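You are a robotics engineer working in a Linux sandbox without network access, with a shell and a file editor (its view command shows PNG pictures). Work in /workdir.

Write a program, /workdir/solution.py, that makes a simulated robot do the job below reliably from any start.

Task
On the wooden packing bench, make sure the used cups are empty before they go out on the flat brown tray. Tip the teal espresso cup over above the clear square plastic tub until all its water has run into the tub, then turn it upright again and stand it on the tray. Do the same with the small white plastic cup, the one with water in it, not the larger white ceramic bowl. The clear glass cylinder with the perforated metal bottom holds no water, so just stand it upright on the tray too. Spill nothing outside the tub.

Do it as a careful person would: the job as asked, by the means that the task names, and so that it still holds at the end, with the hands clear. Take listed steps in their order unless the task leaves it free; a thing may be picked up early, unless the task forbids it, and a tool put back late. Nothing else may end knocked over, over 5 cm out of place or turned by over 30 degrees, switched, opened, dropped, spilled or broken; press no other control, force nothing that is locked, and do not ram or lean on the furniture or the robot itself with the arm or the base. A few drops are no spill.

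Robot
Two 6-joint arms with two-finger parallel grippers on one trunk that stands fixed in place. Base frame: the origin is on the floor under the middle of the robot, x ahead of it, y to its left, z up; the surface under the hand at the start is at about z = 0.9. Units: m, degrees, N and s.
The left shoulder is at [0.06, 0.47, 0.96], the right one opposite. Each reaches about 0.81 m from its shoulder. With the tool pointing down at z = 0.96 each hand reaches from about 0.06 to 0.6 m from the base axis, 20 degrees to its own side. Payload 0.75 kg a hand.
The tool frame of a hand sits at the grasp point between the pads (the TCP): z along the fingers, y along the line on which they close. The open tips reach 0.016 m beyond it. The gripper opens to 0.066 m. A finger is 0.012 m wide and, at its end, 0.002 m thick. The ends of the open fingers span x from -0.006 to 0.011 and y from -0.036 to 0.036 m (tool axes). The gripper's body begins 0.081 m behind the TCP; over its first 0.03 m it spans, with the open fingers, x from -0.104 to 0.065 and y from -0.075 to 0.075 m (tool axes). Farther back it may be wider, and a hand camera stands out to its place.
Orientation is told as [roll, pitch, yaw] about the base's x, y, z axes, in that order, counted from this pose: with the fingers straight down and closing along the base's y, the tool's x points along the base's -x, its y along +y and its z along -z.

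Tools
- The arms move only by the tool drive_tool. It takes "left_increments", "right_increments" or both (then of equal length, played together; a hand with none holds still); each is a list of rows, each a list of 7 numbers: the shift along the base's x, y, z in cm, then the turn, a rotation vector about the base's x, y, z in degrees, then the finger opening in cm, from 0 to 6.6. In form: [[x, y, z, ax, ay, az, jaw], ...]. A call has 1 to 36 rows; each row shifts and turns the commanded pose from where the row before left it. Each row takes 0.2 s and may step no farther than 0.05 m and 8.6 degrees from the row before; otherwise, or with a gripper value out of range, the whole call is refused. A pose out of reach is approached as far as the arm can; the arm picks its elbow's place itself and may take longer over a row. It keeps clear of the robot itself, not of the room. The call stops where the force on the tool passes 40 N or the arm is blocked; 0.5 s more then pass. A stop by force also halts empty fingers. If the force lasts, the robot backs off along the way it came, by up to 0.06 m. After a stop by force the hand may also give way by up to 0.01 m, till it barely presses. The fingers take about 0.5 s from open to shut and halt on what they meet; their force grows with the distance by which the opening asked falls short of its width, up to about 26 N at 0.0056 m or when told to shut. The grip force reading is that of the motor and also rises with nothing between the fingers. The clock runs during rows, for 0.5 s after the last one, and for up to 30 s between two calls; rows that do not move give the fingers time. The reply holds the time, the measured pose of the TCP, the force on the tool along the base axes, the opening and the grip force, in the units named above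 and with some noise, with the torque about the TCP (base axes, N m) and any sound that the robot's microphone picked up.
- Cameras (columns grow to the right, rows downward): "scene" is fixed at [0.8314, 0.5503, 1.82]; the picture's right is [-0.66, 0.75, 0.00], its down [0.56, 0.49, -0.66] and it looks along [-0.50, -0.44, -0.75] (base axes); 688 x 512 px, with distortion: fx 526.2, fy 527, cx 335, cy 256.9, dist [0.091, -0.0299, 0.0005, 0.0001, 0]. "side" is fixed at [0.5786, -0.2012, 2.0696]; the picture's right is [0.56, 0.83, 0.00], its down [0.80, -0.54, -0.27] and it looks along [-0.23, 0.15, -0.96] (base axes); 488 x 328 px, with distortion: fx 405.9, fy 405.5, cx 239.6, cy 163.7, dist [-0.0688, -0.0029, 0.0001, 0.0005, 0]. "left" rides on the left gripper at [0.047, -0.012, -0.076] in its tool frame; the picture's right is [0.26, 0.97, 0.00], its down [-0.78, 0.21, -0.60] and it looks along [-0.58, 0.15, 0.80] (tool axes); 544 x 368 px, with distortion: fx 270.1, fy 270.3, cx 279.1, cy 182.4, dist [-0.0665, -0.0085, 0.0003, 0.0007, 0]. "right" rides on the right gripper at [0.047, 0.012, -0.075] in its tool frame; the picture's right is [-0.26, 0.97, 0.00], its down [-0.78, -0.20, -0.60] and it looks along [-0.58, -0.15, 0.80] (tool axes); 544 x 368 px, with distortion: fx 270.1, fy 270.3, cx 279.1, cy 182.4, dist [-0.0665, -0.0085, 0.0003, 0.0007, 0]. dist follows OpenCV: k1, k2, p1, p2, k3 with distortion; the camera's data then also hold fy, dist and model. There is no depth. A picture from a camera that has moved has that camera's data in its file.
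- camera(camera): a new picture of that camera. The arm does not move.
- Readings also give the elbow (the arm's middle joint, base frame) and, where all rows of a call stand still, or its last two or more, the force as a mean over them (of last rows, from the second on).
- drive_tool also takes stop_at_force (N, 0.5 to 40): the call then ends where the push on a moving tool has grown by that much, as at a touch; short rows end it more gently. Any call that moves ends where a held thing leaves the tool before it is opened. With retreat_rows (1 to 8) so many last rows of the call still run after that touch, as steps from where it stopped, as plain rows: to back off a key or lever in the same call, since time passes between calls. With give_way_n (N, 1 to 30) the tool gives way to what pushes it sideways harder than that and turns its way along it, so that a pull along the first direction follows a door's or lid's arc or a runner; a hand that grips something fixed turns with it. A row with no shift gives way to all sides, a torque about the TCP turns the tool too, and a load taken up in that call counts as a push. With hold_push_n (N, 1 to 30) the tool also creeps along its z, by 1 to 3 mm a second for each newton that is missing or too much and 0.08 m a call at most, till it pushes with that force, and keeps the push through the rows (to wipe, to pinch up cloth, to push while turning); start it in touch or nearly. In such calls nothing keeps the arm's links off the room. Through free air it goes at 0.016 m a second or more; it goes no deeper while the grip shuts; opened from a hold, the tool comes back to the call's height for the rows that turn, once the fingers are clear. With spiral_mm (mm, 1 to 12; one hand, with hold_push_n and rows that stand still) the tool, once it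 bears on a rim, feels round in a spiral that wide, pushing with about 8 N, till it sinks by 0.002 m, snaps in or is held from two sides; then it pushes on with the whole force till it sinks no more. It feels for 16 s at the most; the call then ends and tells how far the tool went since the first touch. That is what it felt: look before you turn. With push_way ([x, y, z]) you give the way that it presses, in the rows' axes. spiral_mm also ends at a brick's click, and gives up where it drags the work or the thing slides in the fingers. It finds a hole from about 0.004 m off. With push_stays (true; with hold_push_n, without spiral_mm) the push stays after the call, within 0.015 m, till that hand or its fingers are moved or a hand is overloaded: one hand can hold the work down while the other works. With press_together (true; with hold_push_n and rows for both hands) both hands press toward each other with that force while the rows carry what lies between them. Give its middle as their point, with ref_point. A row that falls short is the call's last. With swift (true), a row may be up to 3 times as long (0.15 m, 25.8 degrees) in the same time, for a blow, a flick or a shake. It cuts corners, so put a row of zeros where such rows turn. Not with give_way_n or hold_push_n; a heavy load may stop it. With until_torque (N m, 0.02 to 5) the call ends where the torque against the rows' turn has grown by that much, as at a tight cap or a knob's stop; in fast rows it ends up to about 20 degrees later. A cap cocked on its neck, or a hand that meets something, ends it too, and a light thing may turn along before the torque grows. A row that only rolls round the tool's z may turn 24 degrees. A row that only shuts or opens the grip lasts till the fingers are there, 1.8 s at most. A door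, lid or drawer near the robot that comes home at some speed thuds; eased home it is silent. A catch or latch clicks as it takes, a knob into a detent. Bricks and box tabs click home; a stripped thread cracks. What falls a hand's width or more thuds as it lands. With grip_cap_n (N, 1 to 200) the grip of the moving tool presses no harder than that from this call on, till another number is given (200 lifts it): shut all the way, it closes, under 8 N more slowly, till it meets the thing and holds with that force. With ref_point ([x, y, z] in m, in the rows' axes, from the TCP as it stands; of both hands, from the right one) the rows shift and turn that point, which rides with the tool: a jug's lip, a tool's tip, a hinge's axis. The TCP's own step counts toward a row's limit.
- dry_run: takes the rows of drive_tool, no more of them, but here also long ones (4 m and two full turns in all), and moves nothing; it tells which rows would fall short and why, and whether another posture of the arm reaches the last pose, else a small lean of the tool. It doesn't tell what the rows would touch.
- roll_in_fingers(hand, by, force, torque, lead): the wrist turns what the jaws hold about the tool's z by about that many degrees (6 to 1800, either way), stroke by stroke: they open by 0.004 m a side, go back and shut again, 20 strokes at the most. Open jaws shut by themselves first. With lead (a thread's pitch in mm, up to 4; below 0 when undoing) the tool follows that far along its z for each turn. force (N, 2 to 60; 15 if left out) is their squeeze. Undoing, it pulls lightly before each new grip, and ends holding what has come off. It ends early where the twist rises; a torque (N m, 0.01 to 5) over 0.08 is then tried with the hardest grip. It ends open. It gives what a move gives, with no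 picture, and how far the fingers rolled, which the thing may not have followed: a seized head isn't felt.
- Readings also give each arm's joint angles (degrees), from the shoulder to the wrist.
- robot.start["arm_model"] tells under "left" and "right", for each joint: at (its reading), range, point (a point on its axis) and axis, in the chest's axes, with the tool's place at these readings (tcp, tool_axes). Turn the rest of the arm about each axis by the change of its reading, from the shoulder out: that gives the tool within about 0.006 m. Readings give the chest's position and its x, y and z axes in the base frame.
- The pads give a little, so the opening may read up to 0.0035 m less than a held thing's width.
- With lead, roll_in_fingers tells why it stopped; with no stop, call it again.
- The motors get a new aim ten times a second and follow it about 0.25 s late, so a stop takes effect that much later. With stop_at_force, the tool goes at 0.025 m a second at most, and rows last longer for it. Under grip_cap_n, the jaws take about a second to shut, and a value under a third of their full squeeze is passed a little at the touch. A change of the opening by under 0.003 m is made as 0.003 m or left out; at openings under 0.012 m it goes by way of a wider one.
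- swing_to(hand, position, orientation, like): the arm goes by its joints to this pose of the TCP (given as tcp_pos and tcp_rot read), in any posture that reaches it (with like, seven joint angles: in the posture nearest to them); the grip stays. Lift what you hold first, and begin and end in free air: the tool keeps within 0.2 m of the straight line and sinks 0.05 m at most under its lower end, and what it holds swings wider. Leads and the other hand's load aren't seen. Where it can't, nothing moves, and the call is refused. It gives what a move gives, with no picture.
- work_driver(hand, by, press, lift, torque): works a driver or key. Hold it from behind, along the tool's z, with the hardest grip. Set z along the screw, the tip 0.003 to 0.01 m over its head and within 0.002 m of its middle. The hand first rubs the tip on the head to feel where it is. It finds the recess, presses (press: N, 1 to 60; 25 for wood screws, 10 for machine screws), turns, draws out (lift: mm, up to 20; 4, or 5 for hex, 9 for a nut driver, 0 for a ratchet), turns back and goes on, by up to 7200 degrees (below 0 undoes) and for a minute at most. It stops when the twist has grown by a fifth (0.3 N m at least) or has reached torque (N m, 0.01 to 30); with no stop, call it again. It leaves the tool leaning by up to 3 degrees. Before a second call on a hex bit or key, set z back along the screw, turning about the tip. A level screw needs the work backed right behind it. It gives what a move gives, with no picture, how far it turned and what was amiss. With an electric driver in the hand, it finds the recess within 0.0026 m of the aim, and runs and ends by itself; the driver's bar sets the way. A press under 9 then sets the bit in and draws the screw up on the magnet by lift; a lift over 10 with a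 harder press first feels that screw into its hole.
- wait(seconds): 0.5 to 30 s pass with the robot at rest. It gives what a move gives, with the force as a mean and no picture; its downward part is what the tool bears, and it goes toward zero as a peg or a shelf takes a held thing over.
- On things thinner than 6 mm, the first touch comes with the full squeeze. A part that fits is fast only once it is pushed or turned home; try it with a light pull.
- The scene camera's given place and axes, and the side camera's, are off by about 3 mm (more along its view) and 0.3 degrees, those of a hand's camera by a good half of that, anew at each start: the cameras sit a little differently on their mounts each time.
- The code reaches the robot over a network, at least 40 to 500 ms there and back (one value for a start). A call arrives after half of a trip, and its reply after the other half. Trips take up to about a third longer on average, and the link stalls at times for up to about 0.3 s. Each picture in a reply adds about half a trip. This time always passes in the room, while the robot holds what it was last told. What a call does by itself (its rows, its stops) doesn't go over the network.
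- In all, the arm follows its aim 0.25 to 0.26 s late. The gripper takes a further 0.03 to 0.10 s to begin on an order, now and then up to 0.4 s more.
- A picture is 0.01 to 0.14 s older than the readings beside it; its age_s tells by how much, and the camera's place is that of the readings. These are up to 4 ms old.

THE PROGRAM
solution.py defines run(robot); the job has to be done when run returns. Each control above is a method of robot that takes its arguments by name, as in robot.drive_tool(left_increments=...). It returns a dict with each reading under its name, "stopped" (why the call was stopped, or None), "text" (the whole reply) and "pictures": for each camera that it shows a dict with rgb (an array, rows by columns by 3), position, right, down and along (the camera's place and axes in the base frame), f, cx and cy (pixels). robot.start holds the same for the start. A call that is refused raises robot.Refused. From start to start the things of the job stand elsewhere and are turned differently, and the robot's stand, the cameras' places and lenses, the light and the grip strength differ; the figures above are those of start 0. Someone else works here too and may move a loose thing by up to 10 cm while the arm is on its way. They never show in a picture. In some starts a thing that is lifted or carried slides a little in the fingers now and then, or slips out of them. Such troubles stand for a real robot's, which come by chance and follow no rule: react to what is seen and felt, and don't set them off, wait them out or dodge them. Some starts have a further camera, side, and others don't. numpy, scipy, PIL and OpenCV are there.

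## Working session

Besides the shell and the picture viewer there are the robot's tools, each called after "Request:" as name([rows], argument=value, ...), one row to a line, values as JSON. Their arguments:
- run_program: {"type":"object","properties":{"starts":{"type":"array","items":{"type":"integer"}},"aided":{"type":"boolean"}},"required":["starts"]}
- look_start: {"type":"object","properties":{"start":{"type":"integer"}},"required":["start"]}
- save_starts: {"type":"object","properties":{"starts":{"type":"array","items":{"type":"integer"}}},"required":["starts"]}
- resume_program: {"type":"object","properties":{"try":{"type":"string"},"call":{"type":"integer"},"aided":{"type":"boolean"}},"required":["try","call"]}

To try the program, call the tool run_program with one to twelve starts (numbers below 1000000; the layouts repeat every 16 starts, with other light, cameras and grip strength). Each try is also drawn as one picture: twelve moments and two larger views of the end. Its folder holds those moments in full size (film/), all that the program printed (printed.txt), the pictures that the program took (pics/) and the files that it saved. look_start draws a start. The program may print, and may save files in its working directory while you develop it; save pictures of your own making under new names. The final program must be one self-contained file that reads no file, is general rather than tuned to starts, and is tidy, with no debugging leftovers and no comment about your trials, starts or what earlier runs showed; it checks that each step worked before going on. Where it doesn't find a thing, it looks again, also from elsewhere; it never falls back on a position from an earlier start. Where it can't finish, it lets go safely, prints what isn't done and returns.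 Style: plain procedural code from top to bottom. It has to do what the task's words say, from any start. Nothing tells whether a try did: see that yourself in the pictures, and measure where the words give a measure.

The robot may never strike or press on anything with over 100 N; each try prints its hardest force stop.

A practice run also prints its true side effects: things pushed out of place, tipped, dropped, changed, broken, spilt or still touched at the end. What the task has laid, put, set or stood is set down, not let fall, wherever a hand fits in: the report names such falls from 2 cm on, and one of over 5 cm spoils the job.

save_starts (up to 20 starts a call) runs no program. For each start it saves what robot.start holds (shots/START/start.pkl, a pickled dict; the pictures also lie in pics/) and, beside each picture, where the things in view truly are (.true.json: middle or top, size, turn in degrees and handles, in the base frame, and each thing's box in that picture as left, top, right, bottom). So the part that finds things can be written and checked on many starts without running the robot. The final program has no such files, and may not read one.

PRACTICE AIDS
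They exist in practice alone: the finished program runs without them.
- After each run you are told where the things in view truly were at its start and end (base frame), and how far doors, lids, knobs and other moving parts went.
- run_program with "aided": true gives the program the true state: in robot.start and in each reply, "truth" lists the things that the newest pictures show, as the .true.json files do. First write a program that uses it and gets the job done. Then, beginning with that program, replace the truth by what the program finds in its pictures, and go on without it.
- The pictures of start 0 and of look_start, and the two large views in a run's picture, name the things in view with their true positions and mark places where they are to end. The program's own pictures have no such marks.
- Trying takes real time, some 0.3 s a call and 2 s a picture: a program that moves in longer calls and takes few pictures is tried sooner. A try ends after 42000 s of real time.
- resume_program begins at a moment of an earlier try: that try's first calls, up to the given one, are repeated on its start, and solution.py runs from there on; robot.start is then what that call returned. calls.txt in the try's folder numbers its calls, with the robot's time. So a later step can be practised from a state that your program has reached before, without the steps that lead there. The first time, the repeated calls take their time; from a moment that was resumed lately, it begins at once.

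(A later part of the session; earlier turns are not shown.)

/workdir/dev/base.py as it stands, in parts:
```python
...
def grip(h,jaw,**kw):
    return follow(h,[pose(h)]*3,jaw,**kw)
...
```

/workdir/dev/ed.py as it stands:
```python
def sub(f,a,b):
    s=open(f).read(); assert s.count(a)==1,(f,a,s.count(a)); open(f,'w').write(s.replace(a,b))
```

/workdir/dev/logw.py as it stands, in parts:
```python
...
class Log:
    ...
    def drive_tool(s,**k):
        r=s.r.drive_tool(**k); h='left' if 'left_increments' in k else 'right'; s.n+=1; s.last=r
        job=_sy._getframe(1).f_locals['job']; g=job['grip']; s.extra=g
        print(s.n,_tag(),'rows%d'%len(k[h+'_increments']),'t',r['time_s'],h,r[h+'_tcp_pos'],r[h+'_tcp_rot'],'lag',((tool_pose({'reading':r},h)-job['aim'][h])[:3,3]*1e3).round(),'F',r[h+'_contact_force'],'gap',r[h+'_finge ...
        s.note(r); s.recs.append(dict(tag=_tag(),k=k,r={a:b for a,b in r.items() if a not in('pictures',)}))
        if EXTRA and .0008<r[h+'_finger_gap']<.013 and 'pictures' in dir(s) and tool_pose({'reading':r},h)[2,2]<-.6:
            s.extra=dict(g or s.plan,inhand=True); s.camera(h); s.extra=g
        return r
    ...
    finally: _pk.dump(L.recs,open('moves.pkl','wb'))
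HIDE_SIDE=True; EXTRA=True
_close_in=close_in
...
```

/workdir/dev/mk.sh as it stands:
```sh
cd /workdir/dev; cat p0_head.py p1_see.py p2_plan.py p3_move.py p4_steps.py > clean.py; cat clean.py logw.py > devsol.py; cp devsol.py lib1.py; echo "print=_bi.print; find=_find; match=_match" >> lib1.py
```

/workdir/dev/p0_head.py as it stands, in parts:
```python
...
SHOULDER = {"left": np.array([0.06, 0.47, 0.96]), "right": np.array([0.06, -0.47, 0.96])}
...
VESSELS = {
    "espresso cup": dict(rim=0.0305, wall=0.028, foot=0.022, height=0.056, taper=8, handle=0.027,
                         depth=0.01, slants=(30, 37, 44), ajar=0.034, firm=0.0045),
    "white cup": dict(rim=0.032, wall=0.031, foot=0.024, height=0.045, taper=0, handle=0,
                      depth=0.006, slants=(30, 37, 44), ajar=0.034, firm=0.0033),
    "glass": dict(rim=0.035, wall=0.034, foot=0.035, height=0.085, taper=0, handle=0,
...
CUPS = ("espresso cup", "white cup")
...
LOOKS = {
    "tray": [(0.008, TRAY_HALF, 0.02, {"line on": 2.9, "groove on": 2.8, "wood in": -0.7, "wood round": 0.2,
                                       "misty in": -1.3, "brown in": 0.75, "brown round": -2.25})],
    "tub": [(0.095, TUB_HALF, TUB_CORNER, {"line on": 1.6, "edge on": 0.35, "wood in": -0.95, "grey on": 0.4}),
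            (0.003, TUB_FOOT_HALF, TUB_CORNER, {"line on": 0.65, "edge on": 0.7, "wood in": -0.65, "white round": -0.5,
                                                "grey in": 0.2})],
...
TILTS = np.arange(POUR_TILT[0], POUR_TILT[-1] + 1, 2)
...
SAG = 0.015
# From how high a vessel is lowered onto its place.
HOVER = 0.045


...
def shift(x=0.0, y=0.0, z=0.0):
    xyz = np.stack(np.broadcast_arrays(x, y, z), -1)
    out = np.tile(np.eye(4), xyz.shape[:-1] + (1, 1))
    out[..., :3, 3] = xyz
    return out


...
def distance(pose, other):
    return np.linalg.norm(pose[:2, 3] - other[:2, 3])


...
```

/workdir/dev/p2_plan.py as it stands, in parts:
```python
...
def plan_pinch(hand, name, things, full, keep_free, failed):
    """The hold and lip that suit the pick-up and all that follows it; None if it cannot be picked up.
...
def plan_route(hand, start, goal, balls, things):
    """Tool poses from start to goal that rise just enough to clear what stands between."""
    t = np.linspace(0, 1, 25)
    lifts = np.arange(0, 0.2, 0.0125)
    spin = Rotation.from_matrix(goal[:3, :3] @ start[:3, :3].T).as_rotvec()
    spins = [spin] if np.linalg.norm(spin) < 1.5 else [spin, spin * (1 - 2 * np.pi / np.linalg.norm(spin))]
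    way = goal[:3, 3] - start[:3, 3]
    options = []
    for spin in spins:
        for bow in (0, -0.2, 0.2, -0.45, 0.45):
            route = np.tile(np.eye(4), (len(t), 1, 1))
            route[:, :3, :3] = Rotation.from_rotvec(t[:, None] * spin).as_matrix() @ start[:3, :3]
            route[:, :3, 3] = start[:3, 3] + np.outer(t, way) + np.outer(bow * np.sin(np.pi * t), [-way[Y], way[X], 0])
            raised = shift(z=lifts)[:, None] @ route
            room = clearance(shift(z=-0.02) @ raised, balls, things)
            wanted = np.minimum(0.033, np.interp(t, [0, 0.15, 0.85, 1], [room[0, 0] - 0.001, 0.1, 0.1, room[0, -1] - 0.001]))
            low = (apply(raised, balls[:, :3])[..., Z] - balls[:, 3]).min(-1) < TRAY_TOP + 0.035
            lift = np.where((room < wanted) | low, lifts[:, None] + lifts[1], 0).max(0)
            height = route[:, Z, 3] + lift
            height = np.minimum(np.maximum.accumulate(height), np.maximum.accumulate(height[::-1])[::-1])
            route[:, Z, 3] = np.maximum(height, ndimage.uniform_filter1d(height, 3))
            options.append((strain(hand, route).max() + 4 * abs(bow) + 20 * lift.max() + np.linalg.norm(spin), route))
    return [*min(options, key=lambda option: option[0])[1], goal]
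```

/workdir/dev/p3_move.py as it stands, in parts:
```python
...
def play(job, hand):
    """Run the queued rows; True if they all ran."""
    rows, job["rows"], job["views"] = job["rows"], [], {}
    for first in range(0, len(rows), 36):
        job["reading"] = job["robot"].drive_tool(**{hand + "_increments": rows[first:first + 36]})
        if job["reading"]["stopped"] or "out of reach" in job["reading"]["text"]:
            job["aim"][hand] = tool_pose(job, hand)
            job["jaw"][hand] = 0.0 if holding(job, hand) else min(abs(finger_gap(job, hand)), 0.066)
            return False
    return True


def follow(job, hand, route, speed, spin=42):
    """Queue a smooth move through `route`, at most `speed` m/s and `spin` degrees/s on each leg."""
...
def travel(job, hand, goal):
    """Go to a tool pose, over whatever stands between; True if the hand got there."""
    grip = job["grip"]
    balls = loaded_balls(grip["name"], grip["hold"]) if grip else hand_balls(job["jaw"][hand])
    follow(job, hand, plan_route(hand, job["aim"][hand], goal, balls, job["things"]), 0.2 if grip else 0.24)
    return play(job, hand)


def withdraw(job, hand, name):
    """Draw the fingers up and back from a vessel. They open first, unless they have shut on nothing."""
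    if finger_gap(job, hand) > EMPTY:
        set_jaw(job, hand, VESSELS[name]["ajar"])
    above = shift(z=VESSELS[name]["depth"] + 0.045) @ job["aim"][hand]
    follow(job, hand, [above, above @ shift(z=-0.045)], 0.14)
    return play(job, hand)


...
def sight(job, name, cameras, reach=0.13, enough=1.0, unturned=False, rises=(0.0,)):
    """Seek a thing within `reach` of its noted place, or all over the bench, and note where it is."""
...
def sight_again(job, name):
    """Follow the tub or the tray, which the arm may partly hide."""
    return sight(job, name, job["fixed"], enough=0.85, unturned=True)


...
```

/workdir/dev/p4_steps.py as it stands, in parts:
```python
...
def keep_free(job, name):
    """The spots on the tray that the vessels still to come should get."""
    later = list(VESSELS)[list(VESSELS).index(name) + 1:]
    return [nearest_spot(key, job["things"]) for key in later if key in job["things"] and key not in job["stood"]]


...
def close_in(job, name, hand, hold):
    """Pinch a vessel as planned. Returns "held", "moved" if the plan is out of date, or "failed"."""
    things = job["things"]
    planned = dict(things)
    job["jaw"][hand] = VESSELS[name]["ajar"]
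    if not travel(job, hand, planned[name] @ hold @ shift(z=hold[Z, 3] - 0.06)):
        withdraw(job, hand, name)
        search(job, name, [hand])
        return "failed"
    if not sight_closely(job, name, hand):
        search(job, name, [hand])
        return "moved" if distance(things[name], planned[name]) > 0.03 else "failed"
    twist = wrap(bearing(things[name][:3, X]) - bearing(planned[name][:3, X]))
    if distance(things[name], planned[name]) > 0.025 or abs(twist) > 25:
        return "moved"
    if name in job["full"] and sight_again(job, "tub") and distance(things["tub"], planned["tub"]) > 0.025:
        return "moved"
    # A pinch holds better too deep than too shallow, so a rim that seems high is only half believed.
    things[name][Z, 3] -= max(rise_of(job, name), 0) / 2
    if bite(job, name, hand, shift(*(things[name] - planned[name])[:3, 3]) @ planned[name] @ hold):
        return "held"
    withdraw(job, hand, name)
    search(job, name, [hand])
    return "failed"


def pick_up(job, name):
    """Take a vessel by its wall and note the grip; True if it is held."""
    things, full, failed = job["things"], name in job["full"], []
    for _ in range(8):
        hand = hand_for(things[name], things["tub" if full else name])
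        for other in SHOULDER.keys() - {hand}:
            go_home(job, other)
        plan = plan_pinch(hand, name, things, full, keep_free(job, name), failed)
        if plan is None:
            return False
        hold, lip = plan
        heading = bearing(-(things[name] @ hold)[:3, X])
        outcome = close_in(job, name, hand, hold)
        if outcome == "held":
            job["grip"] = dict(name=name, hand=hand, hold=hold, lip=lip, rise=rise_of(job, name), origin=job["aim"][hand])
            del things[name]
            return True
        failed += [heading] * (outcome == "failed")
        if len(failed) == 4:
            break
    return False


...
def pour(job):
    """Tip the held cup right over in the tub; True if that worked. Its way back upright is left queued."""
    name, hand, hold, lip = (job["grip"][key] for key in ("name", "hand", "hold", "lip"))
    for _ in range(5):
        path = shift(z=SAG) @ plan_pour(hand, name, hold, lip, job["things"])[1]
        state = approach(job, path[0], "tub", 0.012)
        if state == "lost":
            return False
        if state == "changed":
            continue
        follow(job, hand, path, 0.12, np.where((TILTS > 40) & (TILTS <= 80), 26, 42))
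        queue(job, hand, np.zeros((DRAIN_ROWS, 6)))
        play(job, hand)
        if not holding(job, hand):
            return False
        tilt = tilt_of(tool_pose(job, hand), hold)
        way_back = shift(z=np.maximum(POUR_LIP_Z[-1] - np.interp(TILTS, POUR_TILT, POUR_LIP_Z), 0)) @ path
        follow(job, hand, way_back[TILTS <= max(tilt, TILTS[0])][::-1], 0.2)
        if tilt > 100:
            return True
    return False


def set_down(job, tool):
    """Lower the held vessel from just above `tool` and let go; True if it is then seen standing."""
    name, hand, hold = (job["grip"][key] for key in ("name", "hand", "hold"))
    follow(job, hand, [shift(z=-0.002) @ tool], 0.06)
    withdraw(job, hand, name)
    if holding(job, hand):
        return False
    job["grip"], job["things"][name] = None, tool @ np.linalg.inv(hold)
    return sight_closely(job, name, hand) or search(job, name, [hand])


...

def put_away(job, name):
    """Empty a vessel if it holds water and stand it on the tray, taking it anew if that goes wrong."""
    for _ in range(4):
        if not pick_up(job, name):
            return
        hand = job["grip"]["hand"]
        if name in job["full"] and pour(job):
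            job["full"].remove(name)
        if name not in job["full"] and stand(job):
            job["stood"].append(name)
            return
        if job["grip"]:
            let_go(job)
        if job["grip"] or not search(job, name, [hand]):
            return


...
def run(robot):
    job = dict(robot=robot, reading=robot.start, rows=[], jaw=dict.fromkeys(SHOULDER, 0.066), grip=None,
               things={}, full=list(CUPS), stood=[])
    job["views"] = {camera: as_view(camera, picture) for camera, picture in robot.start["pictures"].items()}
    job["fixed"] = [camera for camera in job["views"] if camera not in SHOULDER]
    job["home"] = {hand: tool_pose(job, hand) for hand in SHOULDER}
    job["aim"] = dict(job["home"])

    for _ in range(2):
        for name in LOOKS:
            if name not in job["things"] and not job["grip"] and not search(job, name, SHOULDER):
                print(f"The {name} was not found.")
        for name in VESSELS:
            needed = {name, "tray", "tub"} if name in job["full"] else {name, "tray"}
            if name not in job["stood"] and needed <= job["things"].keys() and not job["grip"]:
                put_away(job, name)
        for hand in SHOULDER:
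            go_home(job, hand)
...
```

View /workdir/dev/m1.png

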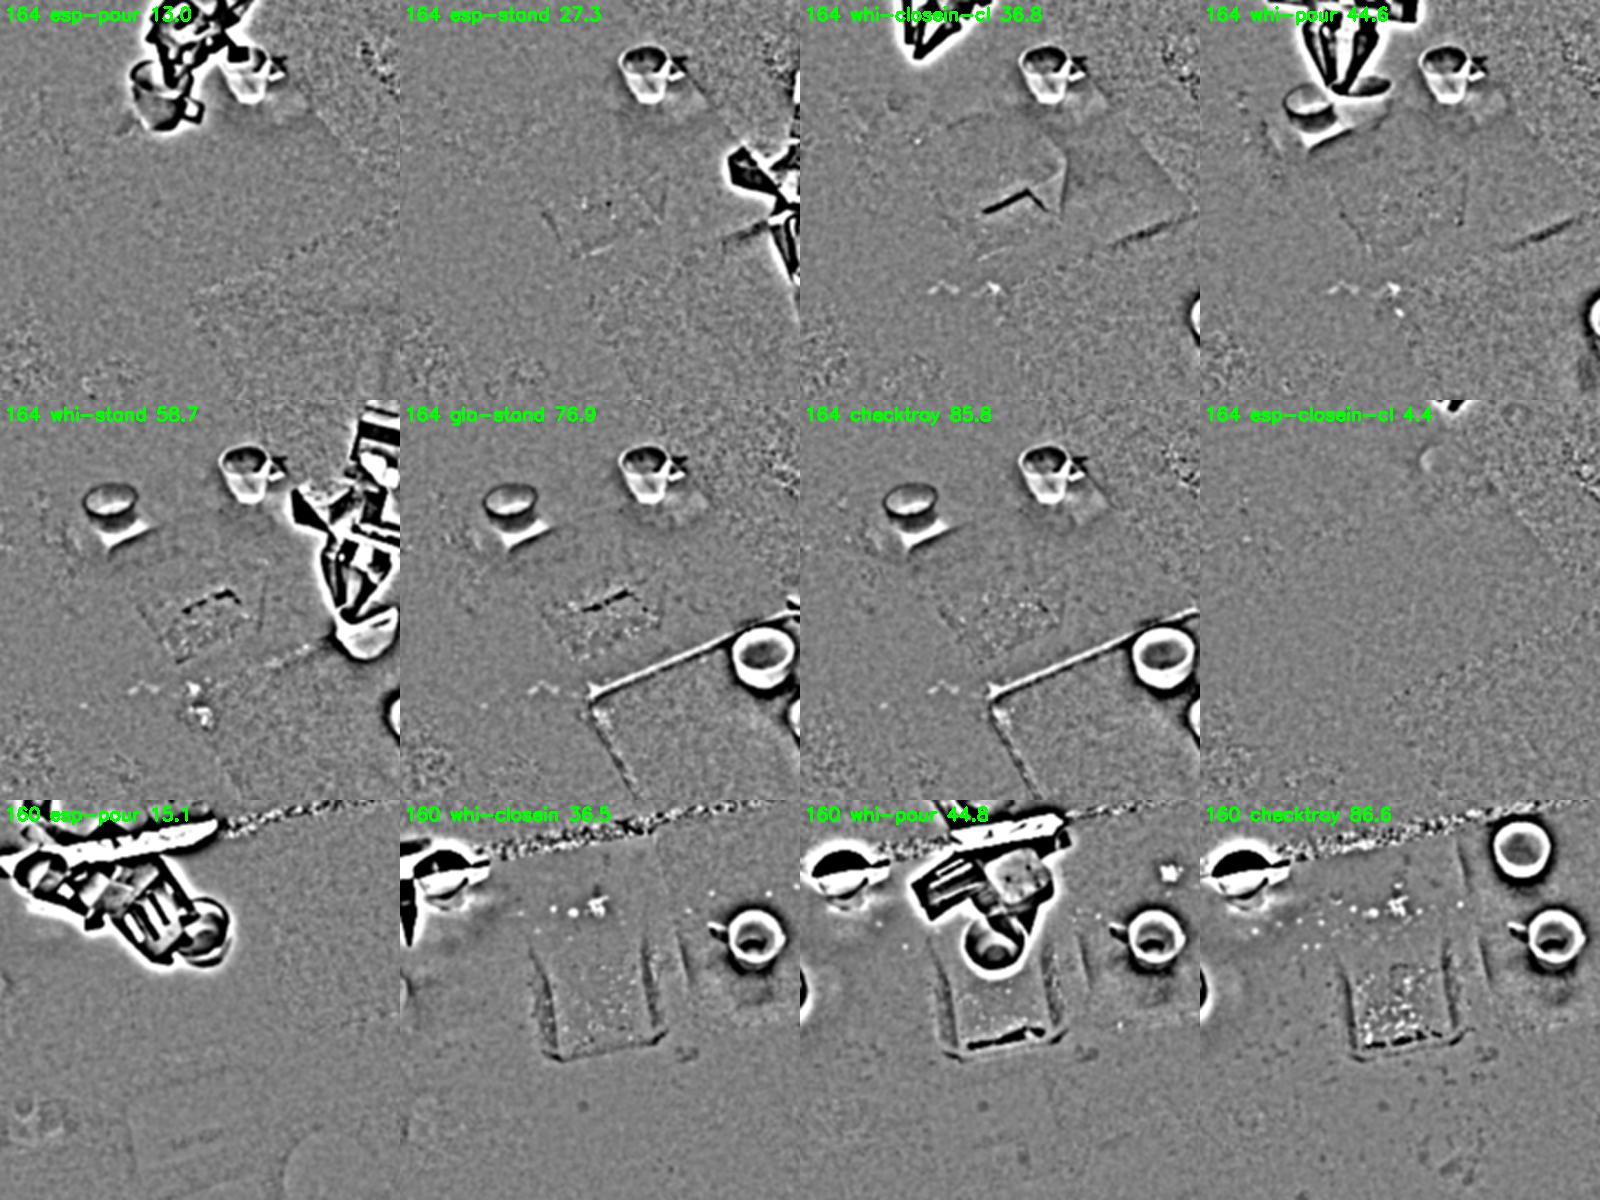

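```bash
cd /workdir/runs; cut -c1-200 023_start23/log.txt | sed -n 1,90p; grep -h "find espresso cup hand" 02[23]*/log.txt 017*/log.txt | grep -v None | sed 's/.*top \[\([0-9. ]*\)\].*/\1/' | sort -n | tr '\n' ' '
```

```text
   find tray 2 0.21 top [1.99 2.39] (array([0.427, 0.216, 0.9  ]), 0) ('err', array([-3., -4.,  0.]), 0)
   find tub 2 0.21 top [2.44 2.43] (array([ 0.44 , -0.071,  0.9  ]), 0) ('err', array([ 1., -4.,  0.]), -88)
   find espresso cup 4 0.21 top [2.07 1.66 0.37 1.66] (array([ 0.332, -0.271,  0.956]), -25) ('err', array([1., 1., 0.]), -5)
   find white cup 4 0.21 top [1.57 1.53 0.6  0.99] (array([ 0.485, -0.233,  0.945]), 0) ('err', array([-2., -4.,  0.]), -68)
   find glass 4 0.21 top [1.9  1.79 1.67 0.33] (array([0.408, 0.454, 0.985]), 0) ('err', array([-1., -6.,  0.]), 154)
1 esp-closein-closein rows13 t 5.2 right [0.2822, -0.3051, 1.0006] [-11.4, -43.8, 80.7] lag [-2. -1.  5.] F [-1.0, -0.9, 6.8] gap 0.034 [13.2, -33.8, 0.0, 143.3, 46.7, 49.1, -87.9]  
   find espresso cup hand 0.035 top [1.73] (array([ 0.329, -0.278,  0.965]), -20) ('err', array([-1., -7.,  9.]), 0)
   find tub 2 0.13 top [2.39 2.45] (array([ 0.438, -0.072,  0.9  ]), 0) ('err', array([-1., -5.,  0.]), -88)
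5 esp-closein-closein rows9 t 8.3 right [0.3036, -0.2662, 0.9552] [-11.8, -44.5, 80.9] lag [0. 1. 5.] F [1.1, 1.2, 9.1] gap 0.0086 [22.5, -21.2, 0.0, 145.0, 59.1, 33.7, -98.0]  
      truth espresso cup [0.338, -0.276, 0.933] -20.0 10 [0.896, 0.97]
7 esp-pour rows11 t 11.2 right [0.3683, -0.1385, 1.0986] [-10.0, -43.6, 106.7] lag [-29. -56.  -1.] F [0.7, 1.2, -0.4] gap 0.0 [31.4, 1.7, 0.0, 91.6, 41.4, 67.6, -81.0] stopped in row 9 (right hand): 
      truth espresso cup [0.391, -0.185, 0.922] 65.0 72 [0.867, 0.977]
8 esp-letgo-withdraw rows6 t 13.0 right [0.3727, -0.1666, 1.1763] [-8.2, -43.3, 105.5] lag [ 3.  3. -9.] F [-2.5, 0.3, -8.2] gap 0.0 [27.2, 1.6, 0.0, 76.4, 39.8, 83.0, -73.3]  
   find espresso cup 3 0.13 top [1.65 1.37 0.49] (array([ 0.388, -0.203,  0.956]), 160) ('err', array([  2.,  -6., -21.]), 95)
12 esp-closein-closein rows7 t 15.6 right [0.3892, -0.2599, 1.0064] [-12.4, -44.0, 138.4] lag [-1.  0. 11.] F [2.3, 1.1, 7.1] gap 0.034 [12.3, 13.1, 0.0, 94.7, 42.4, 89.9, -128.1]  
   find espresso cup hand 0.035 top [1.2] (array([ 0.395, -0.173,  0.947]), 175) ('err', array([ 10.,  24., -30.]), 110)
14 esp-closein-closein rows4 t 17.3 right [0.3893, -0.2341, 0.9845] [-10.2, -44.5, 129.6] lag [-1. -4. -2.] F [14.1, 2.2, 1.0] gap 0.034 [15.4, 13.2, 0.0, 99.0, 45.2, 81.1, -122.9]  
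   find espresso cup hand 0.035 top [1.11] (array([ 0.395, -0.175,  0.947]), 180) ('err', array([ 10.,  22., -30.]), 115)
   find tub 2 0.13 top [2.44 2.3 ] (array([ 0.44 , -0.071,  0.9  ]), 0) ('err', array([ 1., -4.,  0.]), -88)
18 esp-closein-closein rows9 t 20.4 right [0.3682, -0.189, 0.9439] [-12.2, -43.9, 131.0] lag [-2. -1.  7.] F [0.2, -1.0, 4.8] gap 0.0 [22.5, 15.0, 0.0, 104.9, 48.9, 70.2, -125.3]  
      truth espresso cup [0.397, -0.139, 0.922] 64.0 72 [0.867, 0.977]
      truth tub [0.443, -0.051, 0.947] 87.0 0 [0.9, 0.995]
19 esp-closein-closein-withdraw rows6 t 22.2 right [0.3813, -0.2165, 1.0115] [-8.9, -44.8, 128.8] lag [ -2.   0. -13.] F [-1.2, 1.2, -9.4] gap 0.0 [18.1, 11.5, 0.0, 96.0, 45.2, 83.3, -117.0]  
   find espresso cup 3 0.13 top [1.25 1.13 1.14] (array([ 0.394, -0.155,  0.956]), -60) ('err', array([  3.,  -4., -21.]), -124)
23 esp-closein-closein rows8 t 25.0 right [0.3524, -0.1967, 0.9924] [-10.8, -42.8, 90.1] lag [-1. -1. -3.] F [15.1, 6.2, -0.6] gap 0.034 [28.7, -7.4, 0.0, 122.8, 48.2, 41.8, -87.8]  
   find espresso cup hand 0.035 top [1.41] (array([ 0.401, -0.145,  0.947]), 120) ('err', array([ 10.,   6., -30.]), 56)
25 esp-closein-closein rows4 t 26.6 right [0.3573, -0.1878, 0.9957] [-12.6, -43.7, 91.2] lag [-4. -2.  9.] F [0.8, -1.2, 6.9] gap 0.034 [29.8, -6.7, 0.0, 122.0, 49.4, 40.0, -88.5]  
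   find espresso cup hand 0.035 top [1.49] (array([ 0.401, -0.145,  0.947]), 120) ('err', array([ 10.,   6., -30.]), 56)
   find tub 2 0.13 top [1.99 2.2 ] (array([ 0.444, -0.054,  0.9  ]), -5) ('err', array([ 1., -3.,  0.]), -92)
29 esp-closein-closein rows9 t 29.7 right [0.3712, -0.1392, 0.945] [-12.4, -43.7, 91.1] lag [-3. -0.  8.] F [0.0, 0.0, 5.0] gap 0.0 [35.8, 5.0, 0.0, 119.1, 57.8, 30.7, -95.1]  
      truth espresso cup [0.43, -0.131, 0.922] 81.0 72 [0.867, 0.977]
      truth tub [0.448, -0.034, 0.947] 86.0 0 [0.9, 0.995]
30 esp-closein-closein-withdraw rows6 t 31.5 right [0.3636, -0.168, 1.0127] [-9.8, -42.4, 89.5] lag [ -2.   1. -11.] F [2.8, 3.4, -8.5] gap 0.0 [32.3, -4.3, 0.0, 115.0, 42.8, 43.4, -78.6]  
   find espresso cup 3 0.13 top [0.53 1.28 1.32] (array([ 0.432, -0.145,  0.956]), -160) ('err', array([  4.,  -1., -21.]), 119)
34 esp-closein-closein rows11 t 34.8 right [0.3947, -0.1905, 1.0032] [9.7, -44.1, 5.3] lag [-0. -2.  7.] F [1.7, 0.4, 7.3] gap 0.034 [49.2, -5.1, 0.0, 118.5, -41.0, 32.6, 68.3]  
   find espresso cup hand 0.035 top [1.38] (array([ 0.432, -0.145,  0.947]), 10) ('err', array([  4.,  -1., -30.]), -71)
36 esp-closein-closein rows12 t 38.1 right [0.3895, -0.1878, 0.9908] [-12.1, -43.5, 93.2] lag [-4. -0.  4.] F [-10.5, -2.6, 0.0] gap 0.034 [26.3, -0.3, 0.0, 115.5, 50.2, 44.3, -93.0]  
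   find espresso cup hand 0.035 top [1.46] (array([ 0.44 , -0.142,  0.947]), 120) ('err', array([ 12.,   2., -30.]), 39)
38 esp-closein-closein rows4 t 39.8 right [0.3948, -0.1849, 0.9926] [-11.7, -43.7, 90.7] lag [-4. -2.  6.] F [-2.4, -2.6, 4.8] gap 0.034 [26.8, 0.0, 0.0, 114.8, 49.5, 43.0, -90.1]  
   find espresso cup hand 0.035 top [1.49] (array([ 0.44 , -0.142,  0.947]), 125) ('err', array([ 12.,   2., -30.]), 44)
   find tub 2 0.13 top [2.16 2.2 ] (array([ 0.448, -0.037,  0.9  ]), -5) ('err', array([ 0., -3.,  0.]), -91)
42 esp-closein-closein rows9 t 42.9 right [0.4109, -0.136, 0.9439] [-12.7, -43.8, 91.1] lag [-1. -0.  7.] F [2.5, 0.0, 5.6] gap 0.0 [32.6, 10.6, 0.0, 111.5, 55.9, 33.7, -94.9]  
      truth espresso cup [0.456, -0.109, 0.922] 63.0 74 [0.867, 0.976]
      truth tub [0.453, -0.016, 0.947] 90.0 0 [0.9, 0.995]
      truth tray [0.43, 0.223, 0.908] 90.0 0 [0.9, 0.916]
43 esp-closein-closein-withdraw rows6 t 44.6 right [0.4026, -0.1638, 1.0108] [-9.4, -42.3, 89.1] lag [ -1.   2. -13.] F [0.2, 2.0, -10.7] gap 0.0 [29.5, 2.3, 0.0, 107.4, 42.9, 46.0, -79.9]  
   find espresso cup 3 0.13 top [0.75 1.33 1.28] (array([ 0.456, -0.114,  0.956]), -80) ('err', array([  6.,   7., -21.]), -142)
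47 esp-closein-closein rows8 t 47.4 right [0.4478, -0.1691, 0.9989] [-11.1, -44.1, 130.1] lag [-3.  2.  3.] F [-15.5, -4.7, -1.5] gap 0.034 [21.1, 26.0, 0.0, 76.3, 45.4, 83.6, -112.3]  
   find espresso cup hand 0.035 top [1.18] (array([ 0.461, -0.106,  0.95 ]), 170) ('err', array([ 11.,  15., -27.]), 108)
49 whi-closein-closein rows10 t 50.3 right [0.4349, -0.2535, 0.983] [0.2, -42.9, 60.0] lag [-2.  1. -3.] F [15.8, 3.8, -1.0] gap 0.034 [17.8, -1.1, 0.0, 117.2, 46.3, 39.5, -72.7]  
   find white cup hand 0.035 top [1.48] (array([ 0.49 , -0.233,  0.948]), 0) ('err', array([ 3., -4.,  3.]), -68)
   find tub 2 0.13 top [2.31 2.18] (array([ 0.453, -0.021,  0.9  ]), 0) ('err', array([-0., -5.,  0.]), -90)
53 whi-closein-closein rows9 t 53.5 right [0.4625, -0.214, 0.9472] [-1.1, -44.4, 60.9] lag [-2.  1.  7.] F [-3.1, -2.5, 5.8] gap 0.0054 [22.4, 8.4, 0.0, 113.4, 53.2, 31.6, -78.1]  
      truth white cup [0.482, -0.224, 0.924] 71.0 4 [0.899, 0.949]
55 whi-closein-closein rows7 t 56.2 right [0.4625, -0.2137, 0.9432] [-1.1, -44.5, 60.8] lag [-2.  1.  3.] F [1.0, -0.2, 6.5] gap 0.0062 [22.4, 8.9, 0.0, 113.7, 54.5, 31.1, -79.5]  
      truth white cup [0.48, -0.225, 0.923] 69.0 3 [0.899, 0.948]
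57 whi-pour rows11 t 59.1 right [0.4323, 0.0022, 1.0884] [-1.5, -43.5, 44.0] lag [-2. -2. -5.] F [-12.8, -19.5, -9.5] gap 0.0062 [54.7, 21.8, 0.0, 65.0, -11.4, 51.0, 15.0]  
      truth white cup [0.448, -0.017, 1.071] 50.0 4 [1.045, 1.096]
   find tub 2 0.13 top [0.97 1.61] (array([ 0.454, -0.017,  0.9  ]), 0) ('err', array([ 1., -1.,  0.]), -90)
61 whi-pour rows29 t 65.9 right [0.4832, -0.0312, 1.0681] [64.6, 53.8, -30.1] lag [-1.  2. -4.] F [3.9, 4.5, 4.8] gap 0.0059 [32.2, 24.4, 0.0, 83.1, 86.1, 46.8, 46.1]  
      truth white cup [0.448, -0.012, 1.055] 34.0 108 [1.005, 1.105]
62 whi-stand rows32 t 68.8 right [0.475, -0.0085, 1.0508] [23.5, -3.1, -38.7] lag [ 143. -130.   61.] F [-1.8, -3.3, 2.4] gap 0.0059 [48.6, 51.3, 0.0, 12.5, -1.7, 92.6, 86.1]  ['right hand out of reac
      truth white cup [0.452, -0.016, 1.027] -15.0 42 [0.98, 1.074]
   find tray 2 0.13 top [1.62 1.81] (array([0.429, 0.216, 0.9  ]), 0) ('err', array([-1., -7., -0.]), 0)
66 whi-stand rows15 t 72.8 right [0.3305, 0.1198, 0.994] [0.6, -43.6, 48.3] lag [-1. -2.  4.] F [2.5, 4.4, 7.8] gap 0.0059 [69.6, 34.8, 0.0, 61.6, -20.3, 43.7, 30.6]  
      truth white cup [0.347, 0.102, 0.975] 56.0 3 [0.95, 1.0]
   find tray 2 0.13 top [1.56 1.71] (array([0.429, 0.216, 0.9  ]), 0) ('err', array([-1., -7.,  0.]), 0)
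70 whi-stand-setdown-withdraw rows14 t 76.8 right [0.3133, 0.1015, 1.0045] [-0.7, -41.6, 49.4] lag [  3.   3. -21.] F [9.0, 24.7, 0.4] gap 0.034 [70.7, 30.2, 0.0, 66.5, -20.6, 45.8, 30.9]  
      truth white cup [0.349, 0.103, 0.927] 59.0 0 [0.904, 0.949]
   find white cup hand 0.035 top [1.25] (array([0.348, 0.103, 0.948]), -12) ('err', array([-1.,  0., -1.]), -71)
72 gla-gohome rows15 t 80.8 right [0.3007, -0.4708, 1.1638] [1.3, 0.8, 0.3] lag [ 1. -1.  5.] F [-10.3, -0.3, -12.8] gap 0.034 [-1.2, -18.6, 0.0, 89.1, 1.3, 110.4, -1.0]  
73 gla-closein-closein rows6 t 82.6 left [0.3943, 0.4222, 1.05] [0.0, -10.3, -0.1] lag [-2.  2.  6.] F [-0.4, 1.5, 7.5] gap 0.0421 [9.1, -10.7, 0.0, 104.4, -1.6, 76.1, 9.2]  
   find glass hand 0.035 top [1.54] (array([0.405, 0.459, 0.979]), 0) ('err', array([-4., -1., -6.]), 154)
75 gla-closein-closein rows10 t 86.3 left [0.4064, 0.4254, 0.9598] [0.0, -10.4, 0.1] lag [-2.  0.  3.] F [5.6, -2.0, 10.3] gap 0.0024 [8.2, -4.9, 0.0, 115.9, -1.8, 58.7, 9.0]  
      truth glass [0.403, 0.457, 0.944] -145.0 3 [0.899, 0.989]
77 gla-stand rows8 t 88.6 left [0.3687, 0.2822, 1.0067] [0.0, -9.7, -25.9] lag [-3.  4.  1.] F [-5.8, 3.3, 0.1] gap 0.0024 [31.9, -4.8, 0.0, 106.4, -1.1, 68.8, 6.3]  
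      truth glass [0.38, 0.312, 0.991] -171.0 3 [0.946, 1.036]
   find tray 2 0.13 top [1.51 1.77] (array([0.429, 0.216, 0.9  ]), 0) ('err', array([-1., -7.,  0.]), 0)
81 gla-stand-setdown-withdraw rows15 t 92.8 left [0.3633, 0.282, 1.0583] [0.2, -8.5, -26.2] lag [ -1.   1. -12.] F [2.2, -0.7, -8.8] gap 0.0424 [32.4, -6.0, 0.0, 97.7, -1.1, 79.9, 6.3]  
      truth glass [0.385, 0.308, 0.946] -171.0 0 [0.904, 0.989]
   find glass hand 0.035 top [1.15] (array([0.384, 0.312, 0.979]), -26) ('err', array([ -1.,   4., -10.]), 145)
83 gohome rows7 t 94.9 left [0.3048, 0.4701, 1.1536] [-0.2, 1.3, -0.2] lag [ 4.  1. -5.] F [1.7, -1.4, -6.9] gap 0.0424 [-0.2, -18.2, 0.0, 90.8, 0.2, 108.7, -0.3]  
   find tray 2 0.13 top [1.9  1.86] (array([0.43 , 0.216, 0.9  ]), 0) ('err', array([-0., -7., -0.]), 0)
   find white cup 2 0.03 top [1.4  1.34] (array([0.35 , 0.099, 0.945]), 0) ('err', array([ 1., -4., -4.]), -59)
   find glass 2 0.03 top [1.95 1.71] (array([0.385, 0.307, 0.985]), 0) ('err', array([ 0., -1., -4.]), 171)
86 esp-closein-closein rows19 t 99.8 right [0.4648, -0.1644, 0.9924] [-8.6, -43.5, 139.1] lag [-1. -1.  3.] F [-24.0, -9.4, -4.2] gap 0.034 [21.7, 36.6, 0.0, 59.1, 42.6, 96.2, -113.8]  
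   find espresso cup hand 0.035 top [0.83] None 
   find espresso cup 3 0.13 top [1.13 1.32 0.81] (array([ 0.452, -0.122,  0.956]), 155) ('err', array([  2.,  -1., -21.]), 93)
90 esp-closein-closein rows5 t 101.9 right [0.4497, -0.178, 0.9832] [-6.3, -44.0, 130.7] lag [  0.   1. -13.] F [22.8, 9.1, 0.7] gap 0.034 [20.5, 29.9, 0.0, 72.5, 43.3, 88.8, -113.2]  
   find espresso cup hand 0.035 top [0.85] (array([ 0.462, -0.124,  0.953]), 155) ('err', array([ 12.,  -3., -24.]), 93)
0.85 1.11 1.18 1.2 1.29 1.29 1.37 1.38 1.41 1.44 1.46 1.49 1.49 1.5 1.51 1.52 1.53 1.53 1.55 1.6 1.61 1.61 1.62 1.65 1.65 1.66 1.66 1.67 1.67 1.68 1.7 1.71 1.71 1.71 1.72 1.73 1.73 1.73 1.73 1.74 1.75 1.75 1.75 1.75 1.76 1.77 1.78 1.78 1.78 1.79 1.8 1.82 1.82 1.82 1.83 1.83 1.83 1.83 1.83 1.83 1.84 1.85 1.85 1.85 1.85 1.86 1.87 1.87 1.87 1.87 1.87 1.88 1.88 1.89 1.9 1.9 1.94 1.94 1.96 1.97 2. 2.01 2.01 2.02 2.11 
```

```bash
cd /workdir/dev; mkdir -p old/r23; cp p?_*.py logw.py old/r23/; cat > /tmp/e.py <<'E'
from ed import sub
sub('p0_head.py','''# From how high a vessel is lowered onto its place.
HOVER = 0.045
''','''# From how high a vessel is lowered onto its place: clear of the tray's rim even if it hangs low in the fingers.
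HOVER = 0.058
# Top speeds (m/s, degrees/s) with a full cup, with an empty vessel and with nothing in the hand.
PACES = {"full": (0.2, 42), "empty": (0.24, 72), "free": (0.32, 72)}
# How often the fingers may miss a vessel before it is left alone.
MISSES = 3
''')
sub('p2_plan.py','TRAY_TOP + 0.035','TRAY_TOP + 0.048')
sub('p3_move.py','''    for first in range(0, len(rows), 36):
        job["reading"] = job["robot"].drive_tool(**{hand + "_increments": rows[first:first + 36]})
''','''    for first in range(0, len(rows), 36):
        part = rows[first:first + 36]
        swift = any(np.linalg.norm(row[:3]) > 4.95 or np.linalg.norm(row[3:6]) > 8.55 for row in part)
        job["reading"] = job["robot"].drive_tool(**{hand + "_increments": part}, swift=swift)
''')
sub('p3_move.py','''    follow(job, hand, plan_route(hand, job["aim"][hand], goal, balls, job["things"]), 0.2 if grip else 0.24)
''','''    load = "free" if not grip else "full" if grip["name"] in job["full"] else "empty"
    follow(job, hand, plan_route(hand, job["aim"][hand], goal, balls, job["things"]), *PACES[load])
''')
sub('p3_move.py','''    follow(job, hand, [above, above @ shift(z=-0.045)], 0.14)
''','''    follow(job, hand, [above, above @ shift(z=-0.045)], 0.18)
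''')
sub('p3_move.py','''    """Follow the tub or the tray, which the arm may partly hide."""
    return sight(job, name, job["fixed"], enough=0.85, unturned=True)
''','''    """Follow the tub or the tray, which the arm may partly hide. One camera will do if it shows no change."""
    things, before = job["things"], job["things"][name]
    unmoved = sight(job, name, job["fixed"][:1], unturned=True) and distance(things[name], before) < 0.01
    things[name] = before
    return unmoved or sight(job, name, job["fixed"], enough=0.85, unturned=True)
''')
sub('p4_steps.py','''        return "held"
    withdraw(job, hand, name)
''','''        return "held"
    job["misses"][name] += 1
    withdraw(job, hand, name)
''')
sub('p4_steps.py','''        plan = plan_pinch(hand, name, things, full, keep_free(job, name), failed)
        if plan is None:
            return False
''','''        plan = plan_pinch(hand, name, things, full, keep_free(job, name), failed)
        if plan is None or job["misses"][name] == MISSES:
            return False
''')
sub('p4_steps.py','''        if len(failed) == 4:
            break
''','')
sub('p4_steps.py','''        follow(job, hand, way_back[TILTS <= max(tilt, TILTS[0])][::-1], 0.2)
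        if tilt > 100:
''','''        follow(job, hand, way_back[TILTS <= max(tilt, TILTS[0])][::-1], *PACES["empty" if tilt > 100 else "full"])
        if tilt > 100:
''')
sub('p4_steps.py','[shift(z=-0.002) @ tool], 0.06)','[shift(z=-0.002) @ tool], 0.076)')
sub('p4_steps.py','things={}, full=list(CUPS), stood=[])','things={}, misses=dict.fromkeys(VESSELS, 0), full=list(CUPS), stood=[])')
sub('p4_steps.py','''    for _ in range(2):
        for name in LOOKS:''','''    for last_round in (False, True):
        for name in LOOKS:''')
sub('p4_steps.py','''                put_away(job, name)
        for hand in SHOULDER:
''','''                put_away(job, name)
            if name not in job["stood"] and not last_round:
                break
        for hand in SHOULDER:
''')
sub('logw.py',"EXTRA=True","EXTRA=False")
sub('logw.py',"'rows%d'%len(k[h+'_increments']),","'rows%d%s'%(len(k[h+'_increments']),'S'*k['swift']),")
E
PYTHONPATH=. python3 /tmp/e.py; sh mk.sh; cat mock.py
```

```text
# kinematic smoke test with stubbed perception: python3 mock.py [fuzz] START...
import sys,pickle,json,os,numpy as np,copy,time,random
from scipy.spatial.transform import Rotation as R
sys.path.insert(0,'/workdir/dev')
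from lib1 import from_truth,shift,turn,DOWN,VESSELS,BENCH
FUZZ='fuzz' in sys.argv
class M:
    class Refused(Exception): pass
    def __init__(s,n):
        s.start=pickle.load(open(f'/workdir/shots/{n}/start.pkl','rb')); ts={}
        for c in s.start['pictures']:
            j=json.load(open(f'/workdir/shots/{n}/pics/000_{c}.true.json'))
            for t in (j if isinstance(j,list) else j['things']): ts[t['name']]=t
        s.W=from_truth(ts.values()); s.r=copy.deepcopy({k:v for k,v in s.start.items() if k!='pictures'}); s.r['text']=''; s.r['stopped']=None; s.held={}; s.calls=0; s.tips=[]
    def drive_tool(s,**k):
        s.calls+=1; s.r['stopped']=None
        for h in('left','right'):
            if h+'_increments' not in k: continue
            rows=k[h+'_increments']; json.dumps(rows)
            assert 1<=len(rows)<=36
            stop=random.randrange(len(rows)) if FUZZ and random.random()<.1 else -1
            for i,row in enumerate(rows):
                assert np.linalg.norm(row[:3])<=5 and np.linalg.norm(row[3:6])<=8.6 and 0<=row[6]<=6.6,row
                p=np.array(s.r[h+'_tcp_pos'])+np.array(row[:3])/100; q=R.from_rotvec(row[3:6],degrees=True)*R.from_euler('xyz',s.r[h+'_tcp_rot'],degrees=True)
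                s.r[h+'_tcp_pos']=p.round(6).tolist(); s.r[h+'_tcp_rot']=q.as_euler('xyz',degrees=True).round(4).tolist(); s.r['time_s']+=.2
                T=shift(*p); T[:3,:3]=q.as_matrix()
                if row[6]==0 and h not in s.held and s.r[h+'_finger_gap']>.02:
                    n=min(VESSELS,key=lambda n:np.linalg.norm(s.W[n][:3,3]-p)); s.r['time_s']+=.4
                    if np.linalg.norm(s.W[n][:3,3]-p)<.05: s.held[h]=(n,np.linalg.inv(T)@s.W[n])
                if row[6]>0 and h in s.held:
                    n=s.held.pop(h)[0]; s.r['time_s']+=.3; z=s.W[n][2,3]-BENCH-VESSELS[n]['height']
                    if z>.02 or s.W[n][2,2]<.98: print('  DROPPED',n,round(z,3))
                    s.W[n]=shift(*s.W[n][:2,3],BENCH+VESSELS[n]['height'])@turn(2,np.degrees(np.arctan2(s.W[n][1,0],s.W[n][0,0])))
                s.r[h+'_finger_gap']=(random.choice([.002,.005,.005,.006,.01]) if FUZZ else .005) if h in s.held else row[6]/100
                if h in s.held:
                    n,o=s.held[h]; s.W[n]=T@o
                    if s.W[n][2,2]<.7:
                        if np.linalg.norm(s.W[n][:2,3]-s.W['tub'][:2,3])>.06: print('  TIPPED OUTSIDE',n)
                        if n not in [t[0] for t in s.tips]: s.tips.append((n,round(s.r['time_s'])))
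                if i==stop:
                    s.r['stopped']='stop'
                    if h in s.held and random.random()<.3:
                        n=s.held.pop(h)[0]; s.W[n]=shift(*s.W[n][:2,3],BENCH+VESSELS[n]['height']); s.r[h+'_finger_gap']=0.
                    break
        if FUZZ and random.random()<.06:
            n=random.choice(list(s.W))
            if n not in [v[0] for v in s.held.values()] and s.r[h+'_tcp_pos'][2]>.99 and n!='tray' and not s.tips: s.W[n]=shift(*np.random.uniform(-.05,.05,2))@s.W[n]
        s.r['time_s']=round(s.r['time_s']+.8,1); return copy.deepcopy(s.r)
    def camera(s,camera): s.r['time_s']+=.4; return dict(pictures={camera:s.start['pictures'][camera]})
    def find(s,name,views,middle,half,*a):
        T=s.W[name]
        if (abs(T[:2,3]-middle)>half).any() or (FUZZ and random.random()<.15): return None
        T=shift(*np.random.normal(0,.002,2))@T
        if name in('glass','white cup'): T=shift(*T[:3,3])@turn(2,a[2] or 0)
        return T
os.makedirs('/tmp/mock',exist_ok=True); os.chdir('/tmp/mock')
for n in sys.argv[1:]:
    if n=='fuzz': continue
    m=M(n); t=time.time(); G={}; exec(open('/workdir/solution.py').read(),G); G['_find' if '_find' in G else 'find']=m.find; G['run'](m)
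    print(n,'robot s',round(m.r['time_s']),'calls',m.calls,'cpu',round(time.time()-t,1),m.tips,'HELD' if m.held else '',[k for k in VESSELS if (abs((np.linalg.inv(m.W['tray'])@m.W[k])[:2,3])>[.1,.145]).any()])
    os.system('rm -f /tmp/mock/*.pkl')
```

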